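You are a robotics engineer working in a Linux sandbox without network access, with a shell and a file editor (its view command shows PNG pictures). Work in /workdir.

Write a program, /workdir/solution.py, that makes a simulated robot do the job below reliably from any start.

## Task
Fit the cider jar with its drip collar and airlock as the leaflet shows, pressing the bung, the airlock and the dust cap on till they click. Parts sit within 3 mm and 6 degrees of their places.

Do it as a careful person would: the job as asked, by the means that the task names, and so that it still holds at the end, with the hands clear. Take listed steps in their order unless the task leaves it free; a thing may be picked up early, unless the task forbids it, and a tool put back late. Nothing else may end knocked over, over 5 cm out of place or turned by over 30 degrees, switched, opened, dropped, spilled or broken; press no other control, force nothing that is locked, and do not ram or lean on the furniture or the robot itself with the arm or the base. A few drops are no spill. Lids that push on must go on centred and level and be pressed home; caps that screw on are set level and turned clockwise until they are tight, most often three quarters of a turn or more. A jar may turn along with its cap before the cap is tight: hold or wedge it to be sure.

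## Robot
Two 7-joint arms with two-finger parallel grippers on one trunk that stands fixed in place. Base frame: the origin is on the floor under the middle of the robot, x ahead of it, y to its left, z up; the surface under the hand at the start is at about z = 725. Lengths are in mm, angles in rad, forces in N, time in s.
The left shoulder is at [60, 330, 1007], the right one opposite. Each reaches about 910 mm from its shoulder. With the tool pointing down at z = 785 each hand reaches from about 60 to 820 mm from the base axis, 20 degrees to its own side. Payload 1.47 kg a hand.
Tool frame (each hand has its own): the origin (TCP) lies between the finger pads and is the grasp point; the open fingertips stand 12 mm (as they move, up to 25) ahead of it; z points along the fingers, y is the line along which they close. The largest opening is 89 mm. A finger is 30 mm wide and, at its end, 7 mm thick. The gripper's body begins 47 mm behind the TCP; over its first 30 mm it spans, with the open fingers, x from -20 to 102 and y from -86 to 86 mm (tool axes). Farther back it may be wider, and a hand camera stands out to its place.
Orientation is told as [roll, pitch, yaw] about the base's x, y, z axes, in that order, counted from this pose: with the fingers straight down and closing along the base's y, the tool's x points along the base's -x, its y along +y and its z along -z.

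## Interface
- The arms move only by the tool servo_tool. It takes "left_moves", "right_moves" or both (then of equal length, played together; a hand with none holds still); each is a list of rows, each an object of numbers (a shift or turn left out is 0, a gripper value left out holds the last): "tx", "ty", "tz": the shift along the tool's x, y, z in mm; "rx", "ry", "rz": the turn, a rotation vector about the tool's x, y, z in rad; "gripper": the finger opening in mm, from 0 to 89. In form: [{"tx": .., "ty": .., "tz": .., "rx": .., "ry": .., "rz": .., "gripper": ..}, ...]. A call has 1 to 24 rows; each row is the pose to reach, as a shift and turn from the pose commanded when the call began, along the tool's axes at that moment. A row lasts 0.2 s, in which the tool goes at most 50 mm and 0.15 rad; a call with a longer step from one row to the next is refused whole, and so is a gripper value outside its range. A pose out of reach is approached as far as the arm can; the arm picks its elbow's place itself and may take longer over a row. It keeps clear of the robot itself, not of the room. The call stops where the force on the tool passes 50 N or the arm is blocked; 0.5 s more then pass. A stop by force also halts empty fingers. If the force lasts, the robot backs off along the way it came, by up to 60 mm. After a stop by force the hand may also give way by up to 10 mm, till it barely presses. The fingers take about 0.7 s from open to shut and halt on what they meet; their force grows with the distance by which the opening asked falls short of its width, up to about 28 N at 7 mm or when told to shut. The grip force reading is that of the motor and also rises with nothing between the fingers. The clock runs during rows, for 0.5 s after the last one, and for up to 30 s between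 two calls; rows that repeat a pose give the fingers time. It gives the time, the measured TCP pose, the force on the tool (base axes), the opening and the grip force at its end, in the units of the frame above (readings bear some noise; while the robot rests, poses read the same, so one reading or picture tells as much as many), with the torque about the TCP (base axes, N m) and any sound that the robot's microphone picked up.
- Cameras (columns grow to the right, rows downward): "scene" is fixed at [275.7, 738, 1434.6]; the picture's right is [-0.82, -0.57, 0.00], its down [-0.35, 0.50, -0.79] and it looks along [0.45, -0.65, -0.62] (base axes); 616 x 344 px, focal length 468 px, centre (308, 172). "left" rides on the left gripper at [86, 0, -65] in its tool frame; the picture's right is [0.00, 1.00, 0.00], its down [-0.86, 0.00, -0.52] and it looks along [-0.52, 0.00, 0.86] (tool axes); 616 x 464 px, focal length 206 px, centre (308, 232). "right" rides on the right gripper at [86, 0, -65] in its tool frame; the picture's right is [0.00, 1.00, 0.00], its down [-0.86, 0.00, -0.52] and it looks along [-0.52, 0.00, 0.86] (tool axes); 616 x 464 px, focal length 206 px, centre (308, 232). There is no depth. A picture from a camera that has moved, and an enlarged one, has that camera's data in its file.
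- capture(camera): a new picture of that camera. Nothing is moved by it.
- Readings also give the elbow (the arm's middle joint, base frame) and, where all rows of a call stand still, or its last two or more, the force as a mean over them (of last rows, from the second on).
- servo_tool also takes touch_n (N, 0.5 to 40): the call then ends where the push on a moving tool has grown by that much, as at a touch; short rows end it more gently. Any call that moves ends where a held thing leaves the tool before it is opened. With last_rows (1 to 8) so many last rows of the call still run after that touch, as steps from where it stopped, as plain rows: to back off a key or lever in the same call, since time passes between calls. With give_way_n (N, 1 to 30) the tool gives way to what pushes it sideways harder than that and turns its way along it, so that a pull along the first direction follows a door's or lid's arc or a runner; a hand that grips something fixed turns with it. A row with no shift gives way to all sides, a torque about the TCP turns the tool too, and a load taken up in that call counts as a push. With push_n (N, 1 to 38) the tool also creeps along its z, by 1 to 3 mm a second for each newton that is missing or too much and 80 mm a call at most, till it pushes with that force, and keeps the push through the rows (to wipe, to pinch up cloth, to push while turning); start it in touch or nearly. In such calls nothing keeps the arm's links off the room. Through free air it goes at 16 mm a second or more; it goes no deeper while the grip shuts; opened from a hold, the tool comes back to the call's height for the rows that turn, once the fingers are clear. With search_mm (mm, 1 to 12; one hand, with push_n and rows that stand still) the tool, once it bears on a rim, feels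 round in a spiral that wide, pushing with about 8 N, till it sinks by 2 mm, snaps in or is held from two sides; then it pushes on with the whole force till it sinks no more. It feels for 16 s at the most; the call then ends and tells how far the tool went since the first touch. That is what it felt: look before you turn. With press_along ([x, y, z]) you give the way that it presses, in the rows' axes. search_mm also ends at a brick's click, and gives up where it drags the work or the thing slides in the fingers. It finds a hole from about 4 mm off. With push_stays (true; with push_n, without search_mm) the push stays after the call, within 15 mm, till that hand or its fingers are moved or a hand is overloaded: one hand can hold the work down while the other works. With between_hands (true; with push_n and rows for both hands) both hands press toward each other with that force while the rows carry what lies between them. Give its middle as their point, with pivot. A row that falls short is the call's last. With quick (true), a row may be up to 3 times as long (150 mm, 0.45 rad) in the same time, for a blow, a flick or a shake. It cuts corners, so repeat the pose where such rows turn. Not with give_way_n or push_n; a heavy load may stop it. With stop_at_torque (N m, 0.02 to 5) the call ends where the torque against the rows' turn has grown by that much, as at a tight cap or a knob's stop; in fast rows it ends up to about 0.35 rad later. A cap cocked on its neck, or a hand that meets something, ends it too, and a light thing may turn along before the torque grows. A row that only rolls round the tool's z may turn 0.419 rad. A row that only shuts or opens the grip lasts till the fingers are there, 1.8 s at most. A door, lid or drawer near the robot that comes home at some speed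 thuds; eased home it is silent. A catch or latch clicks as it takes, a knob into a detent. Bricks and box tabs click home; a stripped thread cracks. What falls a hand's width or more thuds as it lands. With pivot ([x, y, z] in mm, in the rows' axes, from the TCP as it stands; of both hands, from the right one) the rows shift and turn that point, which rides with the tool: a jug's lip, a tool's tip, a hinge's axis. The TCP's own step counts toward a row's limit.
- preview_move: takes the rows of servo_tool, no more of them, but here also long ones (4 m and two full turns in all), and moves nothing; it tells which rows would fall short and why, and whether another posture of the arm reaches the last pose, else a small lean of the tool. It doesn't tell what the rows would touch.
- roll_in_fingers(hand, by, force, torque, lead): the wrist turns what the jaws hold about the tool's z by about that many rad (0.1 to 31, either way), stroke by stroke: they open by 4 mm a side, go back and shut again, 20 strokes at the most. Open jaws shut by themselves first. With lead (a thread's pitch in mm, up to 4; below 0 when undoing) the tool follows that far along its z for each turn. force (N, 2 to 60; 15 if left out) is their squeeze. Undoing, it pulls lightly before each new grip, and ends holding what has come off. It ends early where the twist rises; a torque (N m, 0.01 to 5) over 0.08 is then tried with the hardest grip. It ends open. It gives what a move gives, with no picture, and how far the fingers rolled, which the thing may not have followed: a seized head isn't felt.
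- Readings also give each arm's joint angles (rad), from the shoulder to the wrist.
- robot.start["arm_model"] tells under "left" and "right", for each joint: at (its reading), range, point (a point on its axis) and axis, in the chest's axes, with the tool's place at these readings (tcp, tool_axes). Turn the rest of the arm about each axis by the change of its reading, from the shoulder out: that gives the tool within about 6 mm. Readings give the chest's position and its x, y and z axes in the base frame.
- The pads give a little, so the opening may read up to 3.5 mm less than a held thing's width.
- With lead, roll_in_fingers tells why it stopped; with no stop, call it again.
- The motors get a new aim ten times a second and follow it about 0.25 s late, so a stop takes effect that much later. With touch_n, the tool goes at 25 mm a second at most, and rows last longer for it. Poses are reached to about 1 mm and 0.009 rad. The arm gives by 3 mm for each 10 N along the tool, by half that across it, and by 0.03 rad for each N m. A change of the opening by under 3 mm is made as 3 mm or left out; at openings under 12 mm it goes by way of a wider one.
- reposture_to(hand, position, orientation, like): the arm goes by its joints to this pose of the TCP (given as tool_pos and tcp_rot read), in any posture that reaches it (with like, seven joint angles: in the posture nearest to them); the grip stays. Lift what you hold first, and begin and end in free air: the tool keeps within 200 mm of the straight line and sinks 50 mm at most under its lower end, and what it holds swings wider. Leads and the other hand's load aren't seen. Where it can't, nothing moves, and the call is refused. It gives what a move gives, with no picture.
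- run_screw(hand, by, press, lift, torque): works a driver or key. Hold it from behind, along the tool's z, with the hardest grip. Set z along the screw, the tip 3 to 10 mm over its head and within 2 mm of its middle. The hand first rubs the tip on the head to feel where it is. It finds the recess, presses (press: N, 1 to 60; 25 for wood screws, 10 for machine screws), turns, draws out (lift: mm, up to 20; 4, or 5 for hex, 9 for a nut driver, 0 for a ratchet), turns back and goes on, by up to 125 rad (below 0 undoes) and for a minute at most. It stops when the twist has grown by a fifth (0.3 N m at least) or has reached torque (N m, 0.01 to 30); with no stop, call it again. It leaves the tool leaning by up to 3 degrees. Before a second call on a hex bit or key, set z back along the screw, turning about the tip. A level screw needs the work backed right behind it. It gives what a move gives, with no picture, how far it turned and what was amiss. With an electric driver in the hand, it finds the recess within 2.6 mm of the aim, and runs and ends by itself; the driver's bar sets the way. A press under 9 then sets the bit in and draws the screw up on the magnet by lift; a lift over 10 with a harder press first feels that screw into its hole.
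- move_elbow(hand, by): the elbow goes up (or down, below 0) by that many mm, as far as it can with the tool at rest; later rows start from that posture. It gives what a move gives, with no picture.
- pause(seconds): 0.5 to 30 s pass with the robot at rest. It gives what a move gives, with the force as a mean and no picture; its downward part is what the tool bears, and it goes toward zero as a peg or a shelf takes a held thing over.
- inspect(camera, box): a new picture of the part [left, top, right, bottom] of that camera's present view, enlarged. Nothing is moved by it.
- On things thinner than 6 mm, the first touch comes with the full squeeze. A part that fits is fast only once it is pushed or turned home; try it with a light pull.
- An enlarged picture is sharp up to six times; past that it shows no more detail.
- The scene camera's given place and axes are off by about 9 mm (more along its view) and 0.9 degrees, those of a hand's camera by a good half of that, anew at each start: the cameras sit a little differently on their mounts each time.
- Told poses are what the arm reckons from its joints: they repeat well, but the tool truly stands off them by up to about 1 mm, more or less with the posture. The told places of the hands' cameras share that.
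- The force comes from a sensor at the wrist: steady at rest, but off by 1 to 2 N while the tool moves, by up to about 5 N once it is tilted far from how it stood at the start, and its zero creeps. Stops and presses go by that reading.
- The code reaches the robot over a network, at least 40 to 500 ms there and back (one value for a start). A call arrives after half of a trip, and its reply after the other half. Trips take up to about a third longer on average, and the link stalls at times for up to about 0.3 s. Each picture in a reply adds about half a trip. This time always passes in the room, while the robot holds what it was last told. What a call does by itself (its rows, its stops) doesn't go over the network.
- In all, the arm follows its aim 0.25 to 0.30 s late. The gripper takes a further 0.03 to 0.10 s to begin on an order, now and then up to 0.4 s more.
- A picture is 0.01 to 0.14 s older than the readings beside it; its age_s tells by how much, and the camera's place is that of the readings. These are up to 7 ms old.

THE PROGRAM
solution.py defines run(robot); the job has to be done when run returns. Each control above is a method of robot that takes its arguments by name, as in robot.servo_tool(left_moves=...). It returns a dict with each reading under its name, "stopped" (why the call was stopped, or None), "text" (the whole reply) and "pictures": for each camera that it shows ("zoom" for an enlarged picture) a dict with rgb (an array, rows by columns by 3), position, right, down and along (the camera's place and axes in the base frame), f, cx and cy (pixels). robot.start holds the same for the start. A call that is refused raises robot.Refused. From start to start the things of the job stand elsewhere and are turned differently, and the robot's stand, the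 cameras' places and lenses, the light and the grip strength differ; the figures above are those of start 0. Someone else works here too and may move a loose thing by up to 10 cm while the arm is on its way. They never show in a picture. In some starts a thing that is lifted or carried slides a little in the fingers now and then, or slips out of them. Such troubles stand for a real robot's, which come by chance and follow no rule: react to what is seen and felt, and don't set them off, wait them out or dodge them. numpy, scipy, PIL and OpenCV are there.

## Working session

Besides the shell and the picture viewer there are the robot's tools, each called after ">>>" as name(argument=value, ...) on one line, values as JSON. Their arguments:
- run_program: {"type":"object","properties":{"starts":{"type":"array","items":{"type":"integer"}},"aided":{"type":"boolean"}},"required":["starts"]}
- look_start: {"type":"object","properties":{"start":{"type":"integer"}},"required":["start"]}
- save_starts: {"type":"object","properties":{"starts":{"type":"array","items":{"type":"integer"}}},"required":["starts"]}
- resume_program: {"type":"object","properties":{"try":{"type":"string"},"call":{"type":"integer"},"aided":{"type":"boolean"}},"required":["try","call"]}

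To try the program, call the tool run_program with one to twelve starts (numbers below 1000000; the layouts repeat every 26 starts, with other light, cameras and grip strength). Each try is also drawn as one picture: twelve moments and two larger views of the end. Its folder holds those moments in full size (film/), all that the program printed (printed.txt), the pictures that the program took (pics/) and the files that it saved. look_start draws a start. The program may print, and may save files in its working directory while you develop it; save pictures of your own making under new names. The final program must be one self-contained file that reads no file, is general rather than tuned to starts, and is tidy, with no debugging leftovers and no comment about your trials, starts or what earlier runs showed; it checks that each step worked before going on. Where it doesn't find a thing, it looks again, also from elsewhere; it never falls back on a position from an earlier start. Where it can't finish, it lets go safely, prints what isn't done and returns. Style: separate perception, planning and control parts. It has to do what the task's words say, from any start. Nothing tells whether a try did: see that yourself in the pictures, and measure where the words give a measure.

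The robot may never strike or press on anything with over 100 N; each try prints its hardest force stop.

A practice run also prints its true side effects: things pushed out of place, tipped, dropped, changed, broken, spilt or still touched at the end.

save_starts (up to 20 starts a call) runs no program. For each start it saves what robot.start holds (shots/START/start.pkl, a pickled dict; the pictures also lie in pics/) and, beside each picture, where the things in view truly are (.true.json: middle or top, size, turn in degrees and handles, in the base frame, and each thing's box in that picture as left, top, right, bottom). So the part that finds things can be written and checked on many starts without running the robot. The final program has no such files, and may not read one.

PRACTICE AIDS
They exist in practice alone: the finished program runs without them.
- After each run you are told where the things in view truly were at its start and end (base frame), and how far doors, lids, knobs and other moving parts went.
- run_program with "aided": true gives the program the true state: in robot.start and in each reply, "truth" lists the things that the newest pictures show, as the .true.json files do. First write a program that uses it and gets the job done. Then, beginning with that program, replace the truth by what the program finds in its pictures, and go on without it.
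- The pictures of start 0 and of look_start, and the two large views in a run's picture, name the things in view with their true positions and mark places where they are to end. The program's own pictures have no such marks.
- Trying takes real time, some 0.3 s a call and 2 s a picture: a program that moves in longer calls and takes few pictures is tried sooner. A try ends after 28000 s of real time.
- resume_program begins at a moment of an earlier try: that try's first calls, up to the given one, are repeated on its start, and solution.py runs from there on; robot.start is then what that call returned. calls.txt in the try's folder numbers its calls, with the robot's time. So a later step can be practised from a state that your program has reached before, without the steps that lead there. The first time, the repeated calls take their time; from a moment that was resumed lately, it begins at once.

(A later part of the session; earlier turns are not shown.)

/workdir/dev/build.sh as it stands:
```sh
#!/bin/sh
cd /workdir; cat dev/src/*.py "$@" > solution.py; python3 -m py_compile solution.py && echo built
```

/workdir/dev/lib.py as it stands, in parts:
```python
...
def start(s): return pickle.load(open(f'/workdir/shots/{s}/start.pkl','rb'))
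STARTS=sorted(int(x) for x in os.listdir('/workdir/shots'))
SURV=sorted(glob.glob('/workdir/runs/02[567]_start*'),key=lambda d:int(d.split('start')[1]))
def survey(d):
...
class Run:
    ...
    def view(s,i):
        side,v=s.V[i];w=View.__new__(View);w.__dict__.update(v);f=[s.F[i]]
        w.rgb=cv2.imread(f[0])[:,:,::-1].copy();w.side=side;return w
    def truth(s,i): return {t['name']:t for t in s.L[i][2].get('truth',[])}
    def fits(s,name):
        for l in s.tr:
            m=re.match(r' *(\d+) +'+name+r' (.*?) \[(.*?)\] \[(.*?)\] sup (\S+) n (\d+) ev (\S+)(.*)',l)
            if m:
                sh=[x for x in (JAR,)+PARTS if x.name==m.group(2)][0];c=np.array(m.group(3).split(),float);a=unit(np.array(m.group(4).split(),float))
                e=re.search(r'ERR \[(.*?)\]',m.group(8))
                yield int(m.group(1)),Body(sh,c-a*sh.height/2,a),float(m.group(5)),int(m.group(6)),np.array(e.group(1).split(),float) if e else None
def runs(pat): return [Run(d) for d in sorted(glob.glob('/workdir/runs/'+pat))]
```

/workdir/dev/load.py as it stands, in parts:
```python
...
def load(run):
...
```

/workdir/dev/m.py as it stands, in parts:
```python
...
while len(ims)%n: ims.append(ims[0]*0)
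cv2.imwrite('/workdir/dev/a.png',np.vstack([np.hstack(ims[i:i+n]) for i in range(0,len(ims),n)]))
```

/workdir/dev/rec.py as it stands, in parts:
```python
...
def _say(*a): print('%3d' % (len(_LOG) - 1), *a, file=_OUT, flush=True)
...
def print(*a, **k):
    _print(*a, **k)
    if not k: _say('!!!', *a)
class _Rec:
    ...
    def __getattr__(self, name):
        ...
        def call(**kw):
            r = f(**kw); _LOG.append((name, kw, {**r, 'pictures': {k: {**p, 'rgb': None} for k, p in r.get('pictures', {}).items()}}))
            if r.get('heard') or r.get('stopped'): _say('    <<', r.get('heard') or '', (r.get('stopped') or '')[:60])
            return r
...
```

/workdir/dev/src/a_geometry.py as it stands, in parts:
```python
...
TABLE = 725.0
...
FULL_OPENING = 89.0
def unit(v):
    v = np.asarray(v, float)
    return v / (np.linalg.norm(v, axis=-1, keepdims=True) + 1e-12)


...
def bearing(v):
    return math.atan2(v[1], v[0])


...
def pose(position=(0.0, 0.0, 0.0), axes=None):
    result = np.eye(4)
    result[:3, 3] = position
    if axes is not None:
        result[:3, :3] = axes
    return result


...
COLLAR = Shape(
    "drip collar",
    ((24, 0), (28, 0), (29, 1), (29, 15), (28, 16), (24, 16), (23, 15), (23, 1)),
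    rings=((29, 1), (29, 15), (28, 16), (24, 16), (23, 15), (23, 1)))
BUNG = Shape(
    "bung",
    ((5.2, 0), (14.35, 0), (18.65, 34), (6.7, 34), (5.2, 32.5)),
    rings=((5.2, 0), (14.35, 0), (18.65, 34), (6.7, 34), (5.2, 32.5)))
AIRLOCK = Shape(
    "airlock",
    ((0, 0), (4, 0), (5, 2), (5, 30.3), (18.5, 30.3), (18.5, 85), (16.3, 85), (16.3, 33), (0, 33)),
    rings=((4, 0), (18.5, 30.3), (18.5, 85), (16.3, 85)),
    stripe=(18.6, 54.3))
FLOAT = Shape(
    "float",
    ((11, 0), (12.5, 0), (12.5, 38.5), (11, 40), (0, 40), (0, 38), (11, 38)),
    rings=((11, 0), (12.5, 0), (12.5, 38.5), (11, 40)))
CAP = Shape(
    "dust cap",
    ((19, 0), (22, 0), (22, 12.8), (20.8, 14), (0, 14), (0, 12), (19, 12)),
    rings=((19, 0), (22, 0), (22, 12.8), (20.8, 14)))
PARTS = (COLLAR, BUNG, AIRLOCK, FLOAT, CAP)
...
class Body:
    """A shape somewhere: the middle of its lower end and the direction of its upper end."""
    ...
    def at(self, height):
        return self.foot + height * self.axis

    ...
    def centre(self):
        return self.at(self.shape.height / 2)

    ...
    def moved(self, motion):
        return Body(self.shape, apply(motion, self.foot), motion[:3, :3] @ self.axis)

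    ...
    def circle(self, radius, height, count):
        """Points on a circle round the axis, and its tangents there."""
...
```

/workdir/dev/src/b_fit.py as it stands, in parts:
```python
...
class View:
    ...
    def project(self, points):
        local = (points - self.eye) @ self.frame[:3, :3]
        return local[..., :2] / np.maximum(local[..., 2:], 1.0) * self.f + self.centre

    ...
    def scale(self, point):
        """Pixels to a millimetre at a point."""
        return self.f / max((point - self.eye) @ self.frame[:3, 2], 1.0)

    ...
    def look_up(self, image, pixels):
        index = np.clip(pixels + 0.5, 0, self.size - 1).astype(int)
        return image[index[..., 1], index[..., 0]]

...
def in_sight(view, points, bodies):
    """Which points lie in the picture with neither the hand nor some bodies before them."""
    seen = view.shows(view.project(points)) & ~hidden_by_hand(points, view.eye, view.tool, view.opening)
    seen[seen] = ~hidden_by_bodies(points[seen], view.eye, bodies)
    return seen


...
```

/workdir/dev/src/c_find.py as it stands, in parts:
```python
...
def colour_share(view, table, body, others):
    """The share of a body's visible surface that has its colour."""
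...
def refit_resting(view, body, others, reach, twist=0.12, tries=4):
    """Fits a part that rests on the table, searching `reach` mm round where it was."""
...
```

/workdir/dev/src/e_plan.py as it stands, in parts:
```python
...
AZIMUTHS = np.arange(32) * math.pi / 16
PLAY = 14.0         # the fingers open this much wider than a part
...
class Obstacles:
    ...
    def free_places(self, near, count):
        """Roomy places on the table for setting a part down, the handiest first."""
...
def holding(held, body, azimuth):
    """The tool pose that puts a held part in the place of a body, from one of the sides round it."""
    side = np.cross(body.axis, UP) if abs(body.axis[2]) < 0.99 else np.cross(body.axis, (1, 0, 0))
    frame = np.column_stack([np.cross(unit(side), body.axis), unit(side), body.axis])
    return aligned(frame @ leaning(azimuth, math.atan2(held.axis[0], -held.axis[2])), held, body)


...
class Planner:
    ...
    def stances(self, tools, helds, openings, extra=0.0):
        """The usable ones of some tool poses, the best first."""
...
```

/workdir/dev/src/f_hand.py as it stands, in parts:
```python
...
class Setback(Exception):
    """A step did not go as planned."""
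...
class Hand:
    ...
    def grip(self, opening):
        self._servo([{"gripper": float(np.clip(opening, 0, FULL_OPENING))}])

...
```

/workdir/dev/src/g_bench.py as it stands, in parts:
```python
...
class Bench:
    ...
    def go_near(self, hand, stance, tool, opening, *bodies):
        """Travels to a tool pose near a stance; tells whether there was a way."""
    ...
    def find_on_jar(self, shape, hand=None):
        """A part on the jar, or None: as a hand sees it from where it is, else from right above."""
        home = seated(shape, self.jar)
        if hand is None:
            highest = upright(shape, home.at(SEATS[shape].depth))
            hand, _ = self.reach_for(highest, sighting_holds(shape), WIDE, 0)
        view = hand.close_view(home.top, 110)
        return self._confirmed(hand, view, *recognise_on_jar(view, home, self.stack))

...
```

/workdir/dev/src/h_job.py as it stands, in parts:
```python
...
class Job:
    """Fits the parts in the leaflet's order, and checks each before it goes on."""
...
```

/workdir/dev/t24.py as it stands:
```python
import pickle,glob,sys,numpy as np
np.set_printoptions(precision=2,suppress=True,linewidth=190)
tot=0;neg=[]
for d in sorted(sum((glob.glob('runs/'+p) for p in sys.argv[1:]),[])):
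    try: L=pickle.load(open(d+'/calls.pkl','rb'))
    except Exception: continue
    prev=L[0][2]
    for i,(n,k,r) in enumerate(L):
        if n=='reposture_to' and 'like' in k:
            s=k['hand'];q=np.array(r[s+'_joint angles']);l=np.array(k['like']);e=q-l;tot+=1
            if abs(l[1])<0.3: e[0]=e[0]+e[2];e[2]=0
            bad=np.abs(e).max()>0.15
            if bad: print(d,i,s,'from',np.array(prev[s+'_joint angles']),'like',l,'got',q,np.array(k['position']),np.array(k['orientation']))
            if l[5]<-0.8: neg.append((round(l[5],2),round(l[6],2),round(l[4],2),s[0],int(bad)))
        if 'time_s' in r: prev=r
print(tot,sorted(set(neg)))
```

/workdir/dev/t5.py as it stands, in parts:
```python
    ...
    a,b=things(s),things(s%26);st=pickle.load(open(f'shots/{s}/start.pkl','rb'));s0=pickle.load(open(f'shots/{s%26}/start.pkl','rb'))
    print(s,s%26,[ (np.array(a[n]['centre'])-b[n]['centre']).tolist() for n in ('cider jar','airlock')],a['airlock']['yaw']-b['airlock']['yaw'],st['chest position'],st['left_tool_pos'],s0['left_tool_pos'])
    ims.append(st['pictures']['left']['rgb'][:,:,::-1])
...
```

```bash
cd /workdir; export OMP_NUM_THREADS=1; python3 dev/t28.py '039*'; python3 dev/t24.py '039*' | cut -c1-250| head; grep -c pop runs/039*/trace.txt; for s in 67 66 56; do echo == $s; grep -v nudge runs/039_start$s/trace.txt | grep -B5 -A7 '!!! [a-z]' | cut -c1-170; done; for s in 52 63 67; do echo == $s; grep -E '^ *[0-9]+ [a-z_]+ ' runs/039_start$s/trace.txt | awk '{printf "%s:%s %s, ",$1,$2,$3}'; echo; done
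```

```text
039_start52 r pitch 1.84 rot [ 3. -7. -1.] tq@bung [0.04 0.06 0.01] F [15.9 -0.4  5.2] rot [ 5. -1. -6.] tq@bung [0.04 0.08 0.06] F [16.2 -0.1  5. ] None [892.0]
039_start54 l pitch 1.57 rot [-4.  7. -0.] tq@bung [-0.01 -0.03  0.03] F [16.2 -0.2  1.3] rot [2. 4. 2.] tq@bung [ 0.02  0.02 -0.01] F [17.5  0.4  0.1] None [892.0]
039_start55 l pitch 1.33 rot [ 5. -3. -1.] tq@bung [ 0.04 -0.01 -0.01] F [17.4  0.2 -3.9] rot [-4. -5.  0.] tq@bung [ 0.01 -0.03  0.06] F [16.8 -0.4 -3.5] None [892.0]
039_start56 l pitch 1.33 rot [ 8.  7. -1.] tq@bung [ 0.01 -0.   -0.  ] F [17.2  0.2 -3.5] rot [ 7.  2. -4.] tq@bung [0.01 0.29 0.06] F [15.6  1.  -3.3] None [892.0]
039_start58 r pitch 1.50 rot [ 9.  2. -7.] tq@bung [-0.    0.04 -0.02] F [16.3  0.3 -0.1] rot [  7.  -1. -11.] tq@bung [0.04 0.11 0.01] F [16.5  0.4 -1.9] None [892.0]
039_start60 r pitch 1.56 rot [ -6.   8. -10.] tq@bung [ 0.01  0.06 -0.02] F [16.5 -0.4  0.5] rot [ -2.   8. -10.] tq@bung [-0.03 -0.09 -0.04] F [17.3  0.3 -0.1] None [892.0]
039_start63 r pitch 1.57 rot [ 3.  6. -2.] tq@bung [ 0.04 -0.    0.02] F [15.7 -0.1  0.7] rot [-0.  2. -1.] tq@bung [ 0.07  0.09 -0.06] F [15.6  0.   0.7] None [892.0]
039_start66 r pitch 1.57 rot [ 3.  4. -5.] tq@bung [0.06 0.01 0.02] F [17.4  0.1 -0.3] rot [ 5. -3. -3.] tq@bung [0.04 0.08 0.02] F [17.2  0.1  1.1] None [892.0]
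039_start67 l pitch 1.58 rot [ 4. -2. -0.] tq@bung [-0.02 -0.03 -0.01] F [17.2 -0.3  0.5] rot [ 3. -1. -1.] tq@bung [-0.01 -0.1  -0.03] F [17.5 -0.2  1.2] None [892.0]
039_start68 r pitch 1.58 rot [ 4. -2. -6.] tq@bung [-0.04 -0.05 -0.01] F [17.5 -0.4  0.9] rot [ 2. -2. -5.] tq@bung [-0.02 -0.09 -0.08] F [17.6  0.3  0.6] None [892.0]
039_start71 r pitch 1.56 rot [-1.  4.  5.] tq@bung [ 0.01 -0.02 -0.  ] F [17.2  0.   0.4] rot [-2.  2.  0.] tq@bung [ 0.01  0.14 -0.08] F [16.2 -0.3  2.3] None [892.0]
039_start75 l pitch 1.32 rot [-7.  5.  0.] tq@bung [ 0.03  0.08 -0.03] F [16.1  0.6 -5. ] rot [ 3. -2. -2.] tq@bung [ 0.01  0.09 -0.04] F [14.  -0.8 -2.8] None [892.0]
runs/039_start56 129 left from [0.24 0.67 0.1  1.49 0.17 0.34 1.62] like [0.24 0.26 0.11 2.03 0.02 0.01 0.87] got [0.32 0.42 0.02 1.77 0.08 0.23 1.16] [ 689.79  104.6  1000.83] [ 0.73  0.47 -2.41]
1046 [(np.float64(-1.32), np.float64(-0.42), np.float64(0.6), 'r', 0), (np.float64(-1.29), np.float64(-0.45), np.float64(0.61), 'r', 0), (np.float64(-1.27), np.float64(-0.45), np.float64(0.62), 'r', 0), (np.float64(-1.27), np.float64(0.12), np.float6
runs/039_start52/trace.txt:0
runs/039_start54/trace.txt:0
runs/039_start55/trace.txt:0
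runs/039_start56/trace.txt:0
runs/039_start58/trace.txt:0
runs/039_start60/trace.txt:0
runs/039_start63/trace.txt:0
runs/039_start66/trace.txt:0
runs/039_start67/trace.txt:0
runs/039_start68/trace.txt:0
runs/039_start71/trace.txt:0
runs/039_start75/trace.txt:0
== 67
 48 fetch drip collar t=74 real 114
 49       grip left 72.0 -> 72.8 0.0
 51 pick left  t=83 real 125
 52     refit_resting drip collar [572.13 175.72 733.55] [ 0. -0.  1.] sup 0.80 n 395 ev 139  ERR [-0.87  0.72  0.55] 0.2s
 54     refit_resting drip collar [568.56 172.67 734.29] [ 0. -0.  1.] sup 0.01 n 392 ev -171  ERR [  -4.44 -101.33    1.29] 0.2s
 54 !!! drip collar: it is not where it was
 54 back_off t=87 real 134
 55 look_round t=90 real 136
 81     recognise_jar cider jar [729.79 154.9  807.5 ] [0. 0. 1.] sup 0.80 n 263 ev 93  ERR [ 0.79 -0.1   0.5 ] 0.7s
 81 find_on_table drip collar t=129 real 200
 85     recognise_part drip collar [571.61 273.87 733.  ] [0. 0. 1.] sup 0.93 n 398 ev 191  ERR [-1.39 -0.13  0.  ] 2.5s
 85 fetch drip collar t=138 real 214
 86       grip left 72.0 -> 72.8 0.0
== 66
 50 fetch drip collar t=68 real 108
 51       grip left 72.0 -> 72.4 0.1
 52 pick left  t=75 real 118
 53     refit_resting drip collar [480.73 298.93 732.79] [ 0. -0.  1.] sup 0.70 n 396 ev 97  ERR [-0.27 -0.07 -0.21] 0.2s
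 55     refit_resting drip collar [483.58 296.62 732.48] [ 0. -0.  1.] sup 0.01 n 392 ev -172  ERR [87.58 13.62 -0.52] 0.2s
 55 !!! drip collar: it is not where it was
 55 back_off t=80 real 127
 56 look_round t=82 real 129
 84     recognise_jar cider jar [474.76 131.28 807.5 ] [0. 0. 1.] sup 0.96 n 239 ev 122  ERR [-1.24  0.28  0.5 ] 0.6s
 84 find_on_table drip collar t=120 real 189
 87     recognise_part drip collar [394.55 282.17 733.  ] [0. 0. 1.] sup 0.90 n 397 ev 180  ERR [-1.45 -0.83  0.  ] 1.5s
 87 fetch drip collar t=125 real 197
 89       grip right 72.0 -> 72.8 0.1
== 56
123     refit_resting airlock [833.22  52.27 743.59] [-0.68  0.73  0.  ] sup 0.77 n 226 ev 73  ERR [ 0.22 -0.73  0.59] 0.1s
125       grip left 28.0 -> 36.8 22.9
127     fit_in_hand airlock [833.37  52.43 814.67] [-0.68  0.73  0.  ] sup 0.77 n 223 ev 71 shift [-0.57  0.81 -1.2 ] turn 0.2 ERR [-0.63 -0.57  0.67] 0.2s
127 deliver left t=174 real 299
129     << thud stopped (left hand): the held thing left the tool; the comma
129 !!! airlock: it left the fingers
129 back_off t=177 real 306
130 look_round t=179 real 307
133       grip left 70.0 -> 70.3 0.0
155     recognise_jar cider jar [573.58 118.61 807.5 ] [0. 0. 1.] sup 0.71 n 438 ev 115  ERR [0.58 0.61 0.5 ] 1.7s
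155 find_on_table airlock t=207 real 360
160     recognise_part airlock [791.06  83.37 743.5 ] [-0.25  0.97  0.  ] sup 0.84 n 220 ev 85  ERR [ 1.06  0.37 -0.5 ] 1.9s
160 fetch airlock t=217 real 375
== 52
15:calibrate True, 21:calibrate True, 21:look_round t=33, 49:find_on_table drip, 52:fetch drip, 55:pick left, 62:deliver left, 65:insert left, 71:lower left, 75:find_on_jar drip, 76:find_on_table bung, 79:fetch bung, 82:pick left, 89:deliver left, 92:insert left, 98:lower left, 120:find_on_jar bung, 121:press bung, 146:find_on_jar bung, 147:find_on_table airlock, 153:fetch airlock, 158:pick right, 165:deliver right, 173:insert right, 179:lower right, 197:find_on_jar airlock, 198:find_on_table float, 203:fetch float, 210:pick left, 217:deliver left, 220:insert left, 226:lower left, 231:find_on_jar float, 232:find_on_table dust, 237:fetch dust, 240:pick right, 247:deliver right, 252:insert right, 258:lower right, 262:find_on_jar dust, 263:press dust, 288:find_on_jar dust, 289:finish t=493, 
== 63
11:calibrate True, 17:calibrate True, 17:look_round t=26, 45:find_on_table drip, 48:fetch drip, 50:pick left, 57:deliver left, 60:insert left, 66:lower left, 70:find_on_jar drip, 71:find_on_table bung, 74:fetch bung, 77:pick left, 84:deliver left, 88:insert left, 94:lower left, 113:find_on_jar bung, 114:press bung, 141:find_on_jar bung, 142:find_on_table airlock, 147:fetch airlock, 153:pick right, 160:deliver right, 160:set_down right, 167:look_round t=297, 198:find_on_table airlock, 203:fetch airlock, 206:pick right, 213:deliver right, 222:insert right, 228:lower right, 243:find_on_jar airlock, 244:find_on_table float, 249:fetch float, 251:pick right, 258:deliver right, 261:insert right, 267:lower right, 272:find_on_jar float, 273:find_on_table dust, 276:fetch dust, 282:pick left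, 289:deliver left, 292:insert left, 298:lower left, 302:find_on_jar dust, 303:press dust, 325:find_on_jar dust, 326:finish t=574, 
== 67
12:calibrate True, 18:calibrate True, 18:look_round t=26, 44:find_on_table drip, 48:fetch drip, 51:pick left, 54:back_off t=87, 55:look_round t=90, 81:find_on_table drip, 85:fetch drip, 88:pick left, 95:deliver left, 98:insert left, 104:lower left, 108:find_on_jar drip, 109:find_on_table bung, 114:fetch bung, 116:pick right, 123:deliver right, 126:insert right, 132:lower right, 155:find_on_jar bung, 156:press bung, 186:find_on_jar bung, 187:find_on_table airlock, 192:fetch airlock, 198:pick left, 205:deliver left, 211:insert left, 217:lower left, 236:find_on_jar airlock, 237:find_on_table float, 242:fetch float, 244:pick left, 251:deliver left, 255:insert left, 261:lower left, 266:find_on_jar float, 267:find_on_table dust, 271:fetch dust, 276:pick left, 283:deliver left, 286:insert left, 292:lower left, 296:find_on_jar dust, 297:press dust, 324:find_on_jar dust, 325:finish t=530, 
```

```bash
cd /workdir && cat > dev/s_drop.py <<'EOF'


# scenario: drop each part once, turned any way
_pick0 = Job.pick; _dropped = set(); _WHICH = PARTS
def _pick1(self, hand, grasp):
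    _pick0(self, hand, grasp)
    held = hand.held; shape = held.shape; bench = self.bench
    if shape in _dropped or shape not in _WHICH: return
    _dropped.add(shape)
    rng = np.random.default_rng(int(abs(hand.robot.start['left_tool_pos'][0] * 10 + hand.robot.start['pictures']['left']['f'] * 1000)) + PARTS.index(shape))
    planner = bench.planner(hand); places = planner.obstacles.free_places(hand.pose[:3, 3], 5); w = 2 * shape.radius
    for _ in range(60):
        axis = unit(rng.normal(size=3))
        if axis[2] > (0.9 if shape is AIRLOCK else -0.3 if shape in (CAP, COLLAR) else 0.3): continue
        c = np.append(places[rng.integers(5)] + rng.uniform(-40, 40, 2), TABLE + rng.uniform(50, 130))
        body = Body(shape, c - axis * shape.height / 2, axis); tools = [t for t in (holding(held, body, az) for az in AZIMUTHS) if t[2, 2] < 0.5]
        st = planner.stances(tools, [held] * len(tools), (w, w + PLAY))
        if st and bench.go_near(hand, st[0], st[0].tool, hand.opening): break
    _say('DROP', shape.name, hand.held.moved(hand.pose).centre, hand.held.moved(hand.pose).axis)
    hand.held = None; hand.grip(FULL_OPENING); raise Setback('dropped on purpose')
Job.pick = _pick1
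EOF
dev/build.sh dev/rec.py dev/s_drop.py; python3 -c "
import pickle;L=pickle.load(open('runs/039_start56/calls.pkl','rb'));print(L[160][2]['truth'])"
```

```text
built
[{'name': 'cider jar', 'centre': [573.0, 118.0, 807.0], 'size': [152.0, 152.0, 165.0], 'yaw': 101.0, 'tilt': 0, 'foot_top_z': [725.0, 890.0]}, {'name': 'drip collar', 'centre': [573.0, 118.0, 871.0], 'size': [58.0, 58.0, 16.0], 'yaw': 74.0, 'tilt': 0, 'foot_top_z': [863.0, 879.0]}, {'name': 'float', 'centre': [547.0, -34.0, 745.0], 'size': [25.0, 25.0, 40.0], 'yaw': -20.0, 'tilt': 0, 'foot_top_z': [725.0, 765.0]}, {'name': 'bung', 'centre': [573.0, 118.0, 892.0], 'size': [37.0, 37.0, 34.0], 'yaw': -105.0, 'tilt': 0, 'foot_top_z': [875.0, 909.0]}, {'name': 'airlock', 'centre': [790.0, 83.0, 744.0], 'size': [37.0, 37.0, 85.0], 'yaw': -165.0, 'tilt': 90, 'foot_top_z': [718.0, 770.0]}, {'name': 'dust cap', 'centre': [494.0, -207.0, 732.0], 'size': [44.0, 44.0, 14.0], 'yaw': 77.0, 'tilt': 0, 'foot_top_z': [725.0, 739.0]}, {'name': 'airlock holder', 'centre': [690.0, -140.0, 739.0], 'size': [80.0, 80.0, 28.0], 'yaw': -90.0, 'tilt': 0, 'foot_top_z': [725.0, 753.0]}, {'name': 'leaflet', 'centre': [869.0, 421.0, 858.0], 'size': [420.0, 193.0, 265.0], 'yaw': -88.0, 'tilt': 0, 'foot_top_z': [725.0, 990.0]}]
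```

>>> run_program(starts=[53,57,59,61,62,64,65,69,70,72,73,74], aided=true)

```text
start 53: the program ran to its end; ended at 806 s after 507 calls; force stops 0; side effects: none; picture: runs/040_start53/film.png
truly, at the start (base frame, mm): cider jar middle [644.0, 211.0, 807.0], turned 99.0 degrees; drip collar middle [713.0, 380.0, 733.0], turned 141.0 degrees; float middle [543.0, 83.0, 745.0], turned 51.0 degrees; bung middle [621.0, 380.0, 742.0], turned 159.0 degrees; airlock middle [845.0, 178.0, 743.0], turned 3.0 degrees; dust cap middle [645.0, -163.0, 732.0], turned 24.0 degrees
truly, at the end (base frame, mm): cider jar middle [644.0, 211.0, 807.0], turned 99.0 degrees; drip collar middle [644.0, 211.0, 871.0], turned 132.0 degrees; float middle [645.0, 210.0, 932.0], turned -2.0 degrees; bung middle [644.0, 211.0, 892.0], turned -89.0 degrees; airlock middle [644.0, 211.0, 922.0], turned -114.0 degrees; dust cap middle [644.0, 211.0, 960.0], turned 97.0 degrees
drip collar: dropped on purpose
bung: dropped on purpose
airlock: dropped on purpose
float: dropped on purpose
dust cap: dropped on purpose
All parts are fitted.

start 57: the program ran to its end; ended at 922 s after 563 calls; force stops 0; side effects: none; picture: runs/040_start57/film.png
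truly, at the start (base frame, mm): cider jar middle [657.0, 174.0, 807.0], turned -87.0 degrees; drip collar middle [729.0, 496.0, 733.0], turned 57.0 degrees; float middle [507.0, 54.0, 745.0], turned 16.0 degrees; bung middle [707.0, 357.0, 742.0], turned -89.0 degrees; airlock middle [798.0, -51.0, 743.0], turned -64.0 degrees; dust cap middle [599.0, 26.0, 732.0], turned -175.0 degrees; airlock holder middle [690.0, 10.0, 739.0], turned -90.0 degrees
truly, at the end (base frame, mm): cider jar middle [657.0, 174.0, 807.0], turned -87.0 degrees; drip collar middle [657.0, 174.0, 871.0], turned 39.0 degrees; float middle [643.0, 86.0, 737.0], turned -105.0 degrees; bung middle [657.0, 174.0, 892.0], turned 89.0 degrees; airlock middle [657.0, 174.0, 922.0], turned -76.0 degrees; dust cap middle [599.0, 26.0, 732.0], turned -175.0 degrees
drip collar: dropped on purpose
bung: dropped on purpose
airlock: dropped on purpose
float: dropped on purpose
float: no arm can take it where it lies
float: no arm can take it where it lies
float: no arm can take it where it lies
float: no arm can take it where it lies
float: no arm can take it where it lies
float: no arm can take it where it lies
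float: no arm can take it where it lies
Not fitted: float, dust cap.

start 59: the program ran to its end; ended at 567 s after 333 calls; force stops 0; side effects: none; picture: runs/040_start59/film.png
truly, at the start (base frame, mm): cider jar middle [569.0, -33.0, 807.0], turned -119.0 degrees; drip collar middle [559.0, 252.0, 733.0], turned -131.0 degrees; float middle [617.0, -190.0, 745.0], turned 29.0 degrees; bung middle [845.0, 188.0, 742.0], turned -130.0 degrees; airlock middle [651.0, 157.0, 743.0], turned -73.0 degrees; dust cap middle [835.0, -21.0, 732.0], turned 5.0 degrees
truly, at the end (base frame, mm): cider jar middle [569.0, -33.0, 807.0], turned -119.0 degrees; drip collar middle [570.0, -33.0, 871.0], turned -149.0 degrees; float middle [617.0, -190.0, 745.0], turned 29.0 degrees; bung middle [493.0, 35.0, 742.0], turned 100.0 degrees; airlock middle [651.0, 157.0, 743.0], turned -73.0 degrees; dust cap middle [835.0, -21.0, 732.0], turned 5.0 degrees
drip collar: dropped on purpose
bung: dropped on purpose
bung: no arm can take it where it lies
bung: no arm can take it where it lies
bung: no arm can take it where it lies
bung: no arm can take it where it lies
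bung: no arm can take it where it lies
bung: no arm can take it where it lies
bung: no arm can take it where it lies
Not fitted: bung, airlock, float, dust cap.

start 61: the program ran to its end; ended at 631 s after 389 calls; force stops 0; side effects: none; picture: runs/040_start61/film.png
truly, at the start (base frame, mm): cider jar middle [545.0, 86.0, 807.0], turned -153.0 degrees; drip collar middle [635.0, 367.0, 733.0], turned 136.0 degrees; float middle [640.0, -99.0, 745.0], turned -158.0 degrees; bung middle [731.0, 44.0, 742.0], turned 161.0 degrees; airlock middle [547.0, -71.0, 743.0], turned 19.0 degrees; dust cap middle [619.0, -252.0, 732.0], turned -12.0 degrees
truly, at the end (base frame, mm): cider jar middle [545.0, 86.0, 807.0], turned -153.0 degrees; drip collar middle [544.0, 86.0, 871.0], turned 114.0 degrees; float middle [640.0, -99.0, 745.0], turned -158.0 degrees; bung middle [788.0, 174.0, 742.0], turned 86.0 degrees; airlock middle [547.0, -71.0, 743.0], turned 19.0 degrees; dust cap middle [619.0, -252.0, 732.0], turned -12.0 degrees
drip collar: dropped on purpose
drip collar: it is not where it was
bung: dropped on purpose
bung: no arm can take it where it lies
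bung: no arm can take it where it lies
bung: no arm can take it where it lies
bung: no arm can take it where it lies
bung: no arm can take it where it lies
bung: no arm can take it where it lies
bung: no arm can take it where it lies
Not fitted: bung, airlock, float, dust cap.

start 62: the program ran to its end; ended at 822 s after 475 calls; force stops 0; side effects: none; picture: runs/040_start62/film.png
truly, at the start (base frame, mm): cider jar middle [628.0, 193.0, 807.0], turned -80.0 degrees; drip collar middle [620.0, 481.0, 733.0], turned -37.0 degrees; float middle [599.0, 20.0, 745.0], turned 92.0 degrees; bung middle [679.0, 357.0, 742.0], turned -143.0 degrees; airlock middle [813.0, 190.0, 743.0], turned -110.0 degrees; dust cap middle [499.0, -14.0, 732.0], turned -177.0 degrees
truly, at the end (base frame, mm): cider jar middle [628.0, 193.0, 807.0], turned -80.0 degrees; drip collar middle [629.0, 193.0, 871.0], turned -65.0 degrees; float middle [628.0, 192.0, 932.0], turned -81.0 degrees; bung middle [628.0, 193.0, 892.0], turned -127.0 degrees; airlock middle [628.0, 193.0, 922.0], turned -165.0 degrees; dust cap middle [628.0, 193.0, 960.0], turned 49.0 degrees
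drip collar: dropped on purpose
bung: dropped on purpose
airlock: dropped on purpose
float: dropped on purpose
dust cap: dropped on purpose
All parts are fitted.

start 64: the program ran to its end; ended at 798 s after 534 calls; force stops 0; side effects: none; picture: runs/040_start64/film.png
truly, at the start (base frame, mm): cider jar middle [534.0, 156.0, 807.0], turned -23.0 degrees; drip collar middle [611.0, 311.0, 733.0], turned -3.0 degrees; float middle [770.0, 258.0, 745.0], turned 16.0 degrees; bung middle [649.0, 535.0, 742.0], turned -131.0 degrees; airlock middle [793.0, 159.0, 743.0], turned -109.0 degrees; dust cap middle [622.0, -148.0, 732.0], turned 89.0 degrees
truly, at the end (base frame, mm): cider jar middle [534.0, 156.0, 807.0], turned -23.0 degrees; drip collar middle [534.0, 156.0, 871.0], turned -26.0 degrees; float middle [534.0, 155.0, 932.0], turned 142.0 degrees; bung middle [534.0, 156.0, 892.0], turned 154.0 degrees; airlock middle [534.0, 156.0, 922.0], turned -117.0 degrees; dust cap middle [534.0, 156.0, 960.0], turned 112.0 degrees
drip collar: it is not where it was
drip collar: dropped on purpose
bung: dropped on purpose
airlock: dropped on purpose
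float: dropped on purpose
dust cap: dropped on purpose
All parts are fitted.

start 65: the program ran to its end; ended at 1125 s after 730 calls; force stops 0; side effects: none; picture: runs/040_start65/film.png
truly, at the start (base frame, mm): cider jar middle [529.0, 353.0, 807.0], turned 45.0 degrees; drip collar middle [705.0, 282.0, 733.0], turned -113.0 degrees; float middle [761.0, 30.0, 745.0], turned -105.0 degrees; bung middle [620.0, 167.0, 742.0], turned -69.0 degrees; airlock middle [679.0, 130.0, 743.0], turned -90.0 degrees; dust cap middle [524.0, -317.0, 732.0], turned -77.0 degrees
truly, at the end (base frame, mm): cider jar middle [529.0, 353.0, 807.0], turned 45.0 degrees; drip collar middle [529.0, 352.0, 871.0], turned -102.0 degrees; float middle [530.0, 353.0, 932.0], turned 80.0 degrees; bung middle [529.0, 353.0, 892.0], turned -51.0 degrees; airlock middle [529.0, 353.0, 922.0], turned 136.0 degrees; dust cap middle [529.0, 353.0, 960.0], turned -147.0 degrees
drip collar: dropped on purpose
bung: dropped on purpose
airlock: dropped on purpose
float: dropped on purpose
float: it is not where it was
dust cap: dropped on purpose
All parts are fitted.

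start 69: the program ran to its end; ended at 1009 s after 600 calls; force stops 0; side effects: cj collar on the floor; picture: runs/040_start69/film.png
truly, at the start (base frame, mm): cider jar middle [528.0, -9.0, 807.0], turned -152.0 degrees; drip collar middle [712.0, 320.0, 733.0], turned -63.0 degrees; float middle [838.0, 41.0, 745.0], turned 142.0 degrees; bung middle [633.0, 268.0, 742.0], turned 69.0 degrees; airlock middle [713.0, 57.0, 743.0], turned -68.0 degrees; dust cap middle [630.0, -219.0, 732.0], turned 101.0 degrees
truly, at the end (base frame, mm): cider jar middle [528.0, -9.0, 807.0], turned -152.0 degrees; float middle [838.0, 41.0, 745.0], turned 142.0 degrees; bung middle [633.0, 268.0, 742.0], turned 69.0 degrees; airlock middle [713.0, 57.0, 743.0], turned -68.0 degrees; dust cap middle [630.0, -219.0, 732.0], turned 101.0 degrees
drip collar: dropped on purpose
drip collar: it was not found
drip collar: it was not found
drip collar: it was not found
drip collar: it was not found
drip collar: it was not found
drip collar: it was not found
drip collar: it was not found
Not fitted: drip collar, bung, airlock, float, dust cap.

start 70: the program ran to its end; ended at 943 s after 536 calls; force stops 0; side effects: cj collar on the floor; picture: runs/040_start70/film.png
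truly, at the start (base frame, mm): cider jar middle [608.0, 20.0, 807.0], turned -172.0 degrees; drip collar middle [538.0, 212.0, 733.0], turned -180.0 degrees; float middle [793.0, -9.0, 745.0], turned -90.0 degrees; bung middle [609.0, 280.0, 742.0], turned -152.0 degrees; airlock middle [495.0, -191.0, 743.0], turned -179.0 degrees; dust cap middle [623.0, -367.0, 732.0], turned 162.0 degrees
truly, at the end (base frame, mm): cider jar middle [608.0, 20.0, 807.0], turned -172.0 degrees; float middle [793.0, -9.0, 745.0], turned -90.0 degrees; bung middle [609.0, 280.0, 742.0], turned -152.0 degrees; airlock middle [495.0, -191.0, 743.0], turned -179.0 degrees; dust cap middle [623.0, -367.0, 732.0], turned 162.0 degrees
drip collar: dropped on purpose
drip collar: it was not found
drip collar: it was not found
drip collar: it was not found
drip collar: no arm can take it where it lies
drip collar: it was not found
drip collar: it was not found
drip collar: no arm can take it where it lies
Not fitted: drip collar, bung, airlock, float, dust cap.

start 72: the program ran to its end; ended at 571 s after 372 calls; force stops 0; side effects: none; picture: runs/040_start72/film.png
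truly, at the start (base frame, mm): cider jar middle [723.0, 385.0, 807.0], turned -161.0 degrees; drip collar middle [477.0, 387.0, 733.0], turned 151.0 degrees; float middle [589.0, -118.0, 745.0], turned 20.0 degrees; bung middle [599.0, 176.0, 742.0], turned -52.0 degrees; airlock middle [449.0, -104.0, 743.0], turned -26.0 degrees; dust cap middle [592.0, -237.0, 732.0], turned 66.0 degrees
truly, at the end (base frame, mm): cider jar middle [723.0, 385.0, 807.0], turned -161.0 degrees; drip collar middle [724.0, 385.0, 871.0], turned 155.0 degrees; float middle [604.0, -132.0, 745.0], turned 15.0 degrees; bung middle [576.0, -84.0, 742.0], turned 30.0 degrees; airlock middle [449.0, -104.0, 743.0], turned -26.0 degrees; dust cap middle [592.0, -237.0, 732.0], turned 66.0 degrees
drip collar: dropped on purpose
bung: dropped on purpose
bung: no arm can take it where it lies
bung: no arm can take it where it lies
bung: no arm can take it where it lies
bung: no arm can take it where it lies
bung: no arm can take it where it lies
bung: no arm can take it where it lies
bung: no arm can take it where it lies
Not fitted: bung, airlock, float, dust cap.

start 73: the program ran to its end; ended at 876 s after 614 calls; force stops 0; side effects: none; picture: runs/040_start73/film.png
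truly, at the start (base frame, mm): cider jar middle [514.0, -17.0, 807.0], turned -158.0 degrees; drip collar middle [682.0, 333.0, 733.0], turned -103.0 degrees; float middle [737.0, -56.0, 745.0], turned 47.0 degrees; bung middle [543.0, 245.0, 742.0], turned 51.0 degrees; airlock middle [470.0, -344.0, 743.0], turned 32.0 degrees; dust cap middle [581.0, -170.0, 732.0], turned 76.0 degrees
truly, at the end (base frame, mm): cider jar middle [514.0, -17.0, 807.0], turned -158.0 degrees; drip collar middle [515.0, -17.0, 871.0], turned -145.0 degrees; float middle [514.0, -17.0, 932.0], turned -25.0 degrees; bung middle [514.0, -17.0, 892.0], turned 104.0 degrees; airlock middle [514.0, -17.0, 922.0], turned -170.0 degrees; dust cap middle [514.0, -17.0, 960.0], turned -119.0 degrees
drip collar: it is not where it was
drip collar: dropped on purpose
bung: dropped on purpose
airlock: dropped on purpose
float: dropped on purpose
float: it is not where it was
dust cap: dropped on purpose
All parts are fitted.

start 74: the program ran to its end; ended at 1110 s after 736 calls; force stops 0; side effects: none; picture: runs/040_start74/film.png
truly, at the start (base frame, mm): cider jar middle [522.0, 83.0, 807.0], turned -107.0 degrees; drip collar middle [634.0, 339.0, 733.0], turned -73.0 degrees; float middle [744.0, 15.0, 745.0], turned 145.0 degrees; bung middle [603.0, 248.0, 742.0], turned -81.0 degrees; airlock middle [588.0, -172.0, 743.0], turned 4.0 degrees; dust cap middle [607.0, -55.0, 732.0], turned -107.0 degrees; airlock holder middle [690.0, -90.0, 739.0], turned -90.0 degrees
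truly, at the end (base frame, mm): cider jar middle [522.0, 83.0, 807.0], turned -107.0 degrees; drip collar middle [523.0, 84.0, 871.0], turned -104.0 degrees; float middle [206.0, -136.0, 737.0], turned -162.0 degrees; bung middle [522.0, 83.0, 892.0], turned -113.0 degrees; airlock middle [522.0, 83.0, 922.0], turned -18.0 degrees; dust cap middle [607.0, -55.0, 732.0], turned -107.0 degrees
drip collar: dropped on purpose
bung: dropped on purpose
airlock: dropped on purpose
float: dropped on purpose
float: it was not found
float: it was not found
float: it was not found
float: no arm can take it where it lies
float: it was not found
float: it was not found
float: it was not found
Not fitted: float, dust cap.
```

```bash
cd /workdir; cat > dev/t31.py <<'EOF'
exec(open('/workdir/dev/lib.py').read())
for R in runs(sys.argv[1]):
    print(R.d[14:],'END',[(n[:5],t['tilt']) for n,t in R.truth(max(R.V)).items() if t['tilt']])
    seen=set()
    for i,b,sup,n,e in R.fits('recognise_part'):
        t=R.truth(i).get(b.shape.name);ev=n*(sup-.45)
        if not (ev>15 or (sup>.85 and n>=20)): continue
        key=(b.shape.name,tuple((b.centre/8).round()))
        if key in seen: continue
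        seen.add(key)
        if t and t['tilt']==0 and b.tilt<.1 and np.linalg.norm(e)<4: continue
        if t and b.shape is AIRLOCK and np.linalg.norm(e)<4: continue
        print('   ',i,b.shape.name,b.centre.round(),'tilt %.0f az %.0f sup %.2f n %d'%(np.degrees(b.tilt),np.degrees(bearing(b.axis)),sup,n),'true',t and (t['tilt'],t['yaw']),e)
EOF
OMP_NUM_THREADS=1 python3 dev/t31.py '040*'
```

```text
040_start53 END []
    166 bung [538. 236. 741.] tilt 83 az -107 sup 0.88 n 163 true (83, -20.0) [ 1.97 -0.83  0.37]
    315 float [544.  83. 745.] tilt 180 az 0 sup 0.92 n 151 true (0, 51.0) [0.99 0.13 0.  ]
    364 float [ 460. -116.  738.] tilt 90 az -114 sup 0.95 n 129 true (90, -24.0) [-1.12  2.05 -0.5 ]
    454 dust cap [415. -71. 747.] tilt 90 az -13 sup 0.87 n 152 true (90, 77.0) [0.17 1.29 0.  ]
040_start57 END [('float', 90)]
    156 bung [ 549. -164.  741.] tilt 83 az -125 sup 0.76 n 151 true (83, -32.0) [0.15 1.7  0.37]
    366 float [643.  86. 738.] tilt 90 az 165 sup 0.92 n 129 true (90, -105.0) [-0.32 -0.17  0.5 ]
    527 float [ 961. -258.  738.] tilt 90 az 110 sup 0.57 n 172 true (90, -105.0) [ 317.57 -344.15    0.5 ]
040_start59 END [('bung', 180), ('airlo', 90)]
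    157 bung [493.  35. 742.] tilt 180 az 0 sup 0.86 n 154 true (180, 100.0) [-0.31 -0.08  0.  ]
040_start61 END [('bung', 180), ('airlo', 90)]
    201 bung [789. 173. 742.] tilt 180 az 0 sup 0.77 n 151 true (180, 86.0) [ 0.97 -0.65  0.  ]
040_start62 END []
    163 bung [442. 265. 741.] tilt 83 az 54 sup 0.79 n 144 true (83, 145.0) [0.03 0.7  0.37]
040_start64 END []
    204 bung [557. -29. 741.] tilt 83 az 141 sup 0.87 n 154 true (83, -126.0) [ 0.68 -1.46  0.37]
    399 float [674. 199. 738.] tilt 90 az 18 sup 0.80 n 170 true (90, -72.0) [ 1.14 -0.42 -0.5 ]
040_start65 END []
    51 drip collar [707. 276. 733.] tilt 0 az 0 sup 0.74 n 395 true (0, -113.0) [ 2.17 -5.86  0.  ]
    363 float [634. 106. 738.] tilt 90 az 140 sup 0.82 n 168 true (90, -130.0) [ 0.62 -1.52 -0.5 ]
    486 dust cap [ 463. -146.  732.] tilt 180 az 0 sup 0.87 n 165 true (180, 74.0) [-0.29 -1.28  0.  ]
    541 dust cap [480.  99. 747.] tilt 90 az -22 sup 0.74 n 209 true (89, 68.0) [ 0.92 -0.72  0.  ]
    665 dust cap [542.   1. 747.] tilt 90 az -135 sup 0.87 n 207 true (90, 135.0) [ 0.22 -0.6   0.  ]
040_start69 END [('drip ', 90), ('airlo', 90)]
040_start70 END [('airlo', 90)]
    335 drip collar [853. 125. 754.] tilt 90 az -71 sup 0.55 n 277 true (0, -7.0) [286.96 635.82 746.  ]
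040_start72 END [('bung', 180), ('airlo', 90)]
    166 bung [576. -85. 742.] tilt 180 az 0 sup 0.83 n 147 true (180, 30.0) [ 0.5  -0.69  0.  ]
040_start73 END []
    383 float [ 620. -142.  738.] tilt 90 az -103 sup 0.95 n 115 true (90, 167.0) [-0.   -0.55 -0.5 ]
    440 float [ 451. -180.  738.] tilt 90 az 22 sup 0.85 n 134 true (90, -68.0) [ 0.85 -0.61 -0.5 ]
040_start74 END [('float', 90)]
    378 float [ 943. -439.  738.] tilt 90 az -154 sup 0.55 n 174 true (90, -162.0) [ 737.49 -302.86    0.5 ]
    425 float [ 959. -462.  738.] tilt 90 az -125 sup 0.69 n 173 true (90, -162.0) [ 753.37 -325.91    0.5 ]
    433 float [862. 564. 738.] tilt 90 az -5 sup 0.55 n 172 true (90, -162.0) [656.11 700.05   0.5 ]
```

```bash
cd /workdir && cat > dev/t32.py <<'EOF'
exec(open('/workdir/dev/lib.py').read())
ims=[]
for a in sys.argv[1:]:
    d,i=a.split(':');R=Run(glob.glob('/workdir/runs/'+d)[0]);v=R.view(int(i));im=v.rgb[:,:,::-1].copy()
    bs=[b for n in ('recognise_part','refit_resting','fit_in_hand','recognise_on_jar') for j,b,*_ in R.fits(n) if j==int(i)]
    if bs:
        c=v.project(bs[0].centre);h=int(45*v.scale(bs[0].centre));im=cv2.getRectSubPix(im,(2*h,2*h),tuple(map(float,c)))
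    im=cv2.resize(im,(300,300));cv2.putText(im,a,(3,14),0,.5,(0,0,255),1);ims.append(im)
while len(ims)%4: ims.append(ims[0]*0)
cv2.imwrite('/workdir/dev/a.png',np.vstack([np.hstack(ims[i:i+4]) for i in range(0,len(ims),4)]))
EOF
OMP_NUM_THREADS=1 python3 dev/t32.py 040*53:315 040*53:364 040*57:366 040*64:399 040*65:363 040*73:383 040*73:440 040*57:527 040*74:378 040*74:425 040*74:433 040*70:335; ls runs/040_start74/pics | head -20
```

```text
000_left.json
000_left.png
000_right.json
000_right.png
000_scene.json
000_scene.png
013_zoom.json
013_zoom.png
015_zoom.json
015_zoom.png
020_zoom.json
020_zoom.png
022_zoom.json
022_zoom.png
026_left.json
026_left.png
030_left.json
030_left.png
032_left.json
032_left.png
```

View /workdir/dev/a.png

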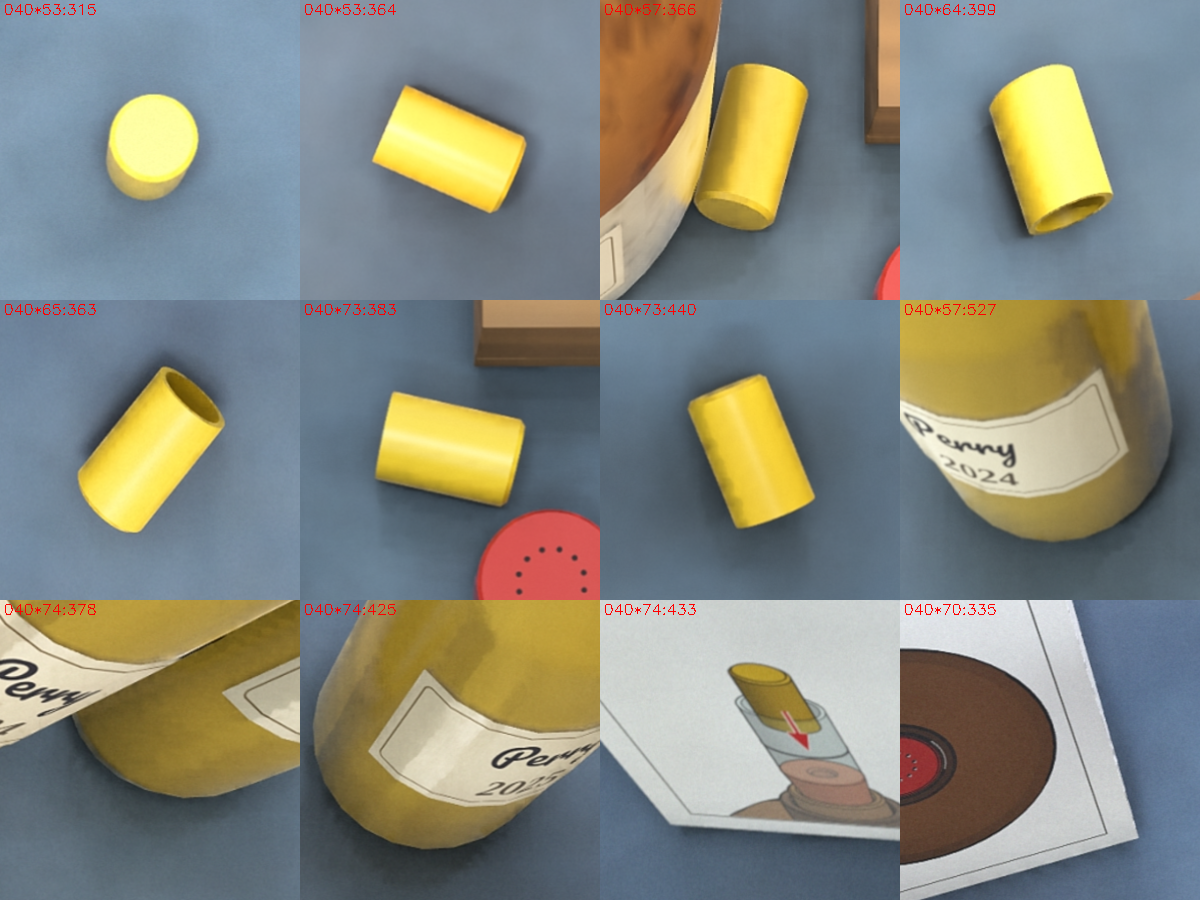

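```bash
cd /workdir && cat > dev/t33.py <<'EOF'
exec(open('/workdir/dev/lib.py').read())
from collections import defaultdict
S=defaultdict(list);E=defaultdict(list)
def ratio(view,body):
    up=(view.eye-body.centre)@body.axis>0;h=40*up;c=unit(view.eye-body.at(h))@body.axis*(1 if up else -1)
    if c<0.2: return None
    out=[]
    for rs in ((3,6,9),(11.75,)):
        p=np.vstack([body.circle(r,h,30)[0] for r in rs]);p=p[in_sight(view,p,[])]
        if len(p)<10: return None
        out.append(view.look_up(view.smooth,view.project(p))[:,:2].mean(1))
    return up,c,np.median(out[0])/np.median(out[1]),np.percentile(out[0],25)/np.median(out[1])
for R in sum((runs(p) for p in sys.argv[1:]),[]):
    for i,b,sup,n,e in R.fits('recognise_part'):
        if n*(sup-.45)>15:
            v=R.view(i);ok=e is not None and np.linalg.norm(e)<12
            S[b.shape.name,ok].append((sup,colour_share(v,R.tint[v.side],b,[])))
            if ok and b.shape in (CAP,BUNG):
                fl=Body(b.shape,b.top,-b.axis);f=refit_resting(v,fl,[],4.0)[1];E[b.shape.name+' margin'].append(n*(sup-.45)-f.evidence)
    for name in ('recognise_part','refit_resting','fit_in_hand','recognise_on_jar'):
        for i,b,sup,n,e in R.fits(name):
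            if b.shape is FLOAT and n*(sup-.45)>15 and e is not None and np.linalg.norm(e)<8:
                r=ratio(R.view(i),b)
                if r:
                    E[name].append(r[2:])
                    if r[3]<0.88 or not r[0]: print(R.d[14:],i,name,np.array(r))
for k,v in sorted(S.items()): v=np.array(v);print(k,len(v),'support',np.sort(v[:,0])[[0,min(1,len(v)-1),-1]],'colour',np.sort(v[:,1])[[0,min(1,len(v)-1),-1]], v.T if not k[1] and len(v)<9 else '')
for k,v in E.items(): print(k,len(v),np.percentile(v,(0,5,50,100),axis=0).T)
EOF
OMP_NUM_THREADS=1 python3 dev/t33.py '037*' '039*' '040*'
```

```text
037_start66 173 fit_in_hand [1.   0.84 0.93 0.85]
037_start66 176 fit_in_hand [1.   0.84 0.89 0.82]
037_start66 179 fit_in_hand [1.   0.84 0.93 0.87]
037_start66 181 fit_in_hand [1.   0.84 0.92 0.87]
037_start75 407 fit_in_hand [1.   0.94 0.94 0.87]
039_start55 176 fit_in_hand [1.   0.94 0.87 0.84]
039_start55 180 fit_in_hand [1.   0.95 0.92 0.87]
039_start55 183 fit_in_hand [1.   0.94 0.89 0.85]
039_start63 261 fit_in_hand [1.   0.82 0.95 0.86]
039_start66 223 fit_in_hand [1.   0.84 0.93 0.86]
039_start66 226 fit_in_hand [1.   0.84 0.94 0.85]
039_start75 180 fit_in_hand [1.   0.94 0.95 0.88]
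039_start75 182 fit_in_hand [1.   0.94 0.96 0.87]
040_start53 315 recognise_part [0.   0.98 1.01 1.01]
040_start53 320 refit_resting [0.   0.99 1.09 1.08]
040_start53 322 refit_resting [0.   0.96 1.12 1.12]
040_start53 371 refit_resting [1.   0.64 0.81 0.77]
040_start53 326 fit_in_hand [0.   0.96 1.08 1.08]
040_start53 377 fit_in_hand [1.   0.9  0.62 0.61]
040_start57 494 recognise_part [0.   0.28 0.72 0.7 ]
040_start64 399 recognise_part [0.   0.25 0.9  0.75]
040_start65 363 recognise_part [0.   0.27 0.62 0.58]
('airlock', np.True_) 44 support [0.58 0.59 0.86] colour [0.99 0.99 1.  ] 
('bung', np.True_) 62 support [0.76 0.77 0.97] colour [0.57 0.7  0.97] 
('drip collar', np.False_) 2 support [0.55 0.56 0.56] colour [0.8 0.8 0.8] [[0.55 0.56]
 [0.8  0.8 ]]
('drip collar', np.True_) 51 support [0.73 0.74 0.93] colour [0.91 0.97 1.  ] 
('dust cap', np.True_) 36 support [0.74 0.78 0.93] colour [0.45 0.66 0.98] 
('float', np.False_) 11 support [0.55 0.55 0.69] colour [0.03 0.03 0.26] 
('float', np.True_) 44 support [0.8  0.8  0.95] colour [0.35 0.38 0.97] 
bung margin 62 [ 49.28  64.32  86.45 108.47]
dust cap margin 36 [ 2.24 32.16 44.52 80.04]
recognise_part 41 [[0.62 0.9  1.04 1.45]
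 [0.58 0.75 1.04 1.39]]
refit_resting 73 [[0.81 0.95 1.1  2.08]
 [0.77 0.93 1.07 2.03]]
fit_in_hand 121 [[0.62 0.93 1.07 1.96]
 [0.61 0.86 1.02 1.86]]
recognise_on_jar 28 [[0.98 0.99 1.04 1.25]
 [0.98 0.98 1.03 1.22]]
```

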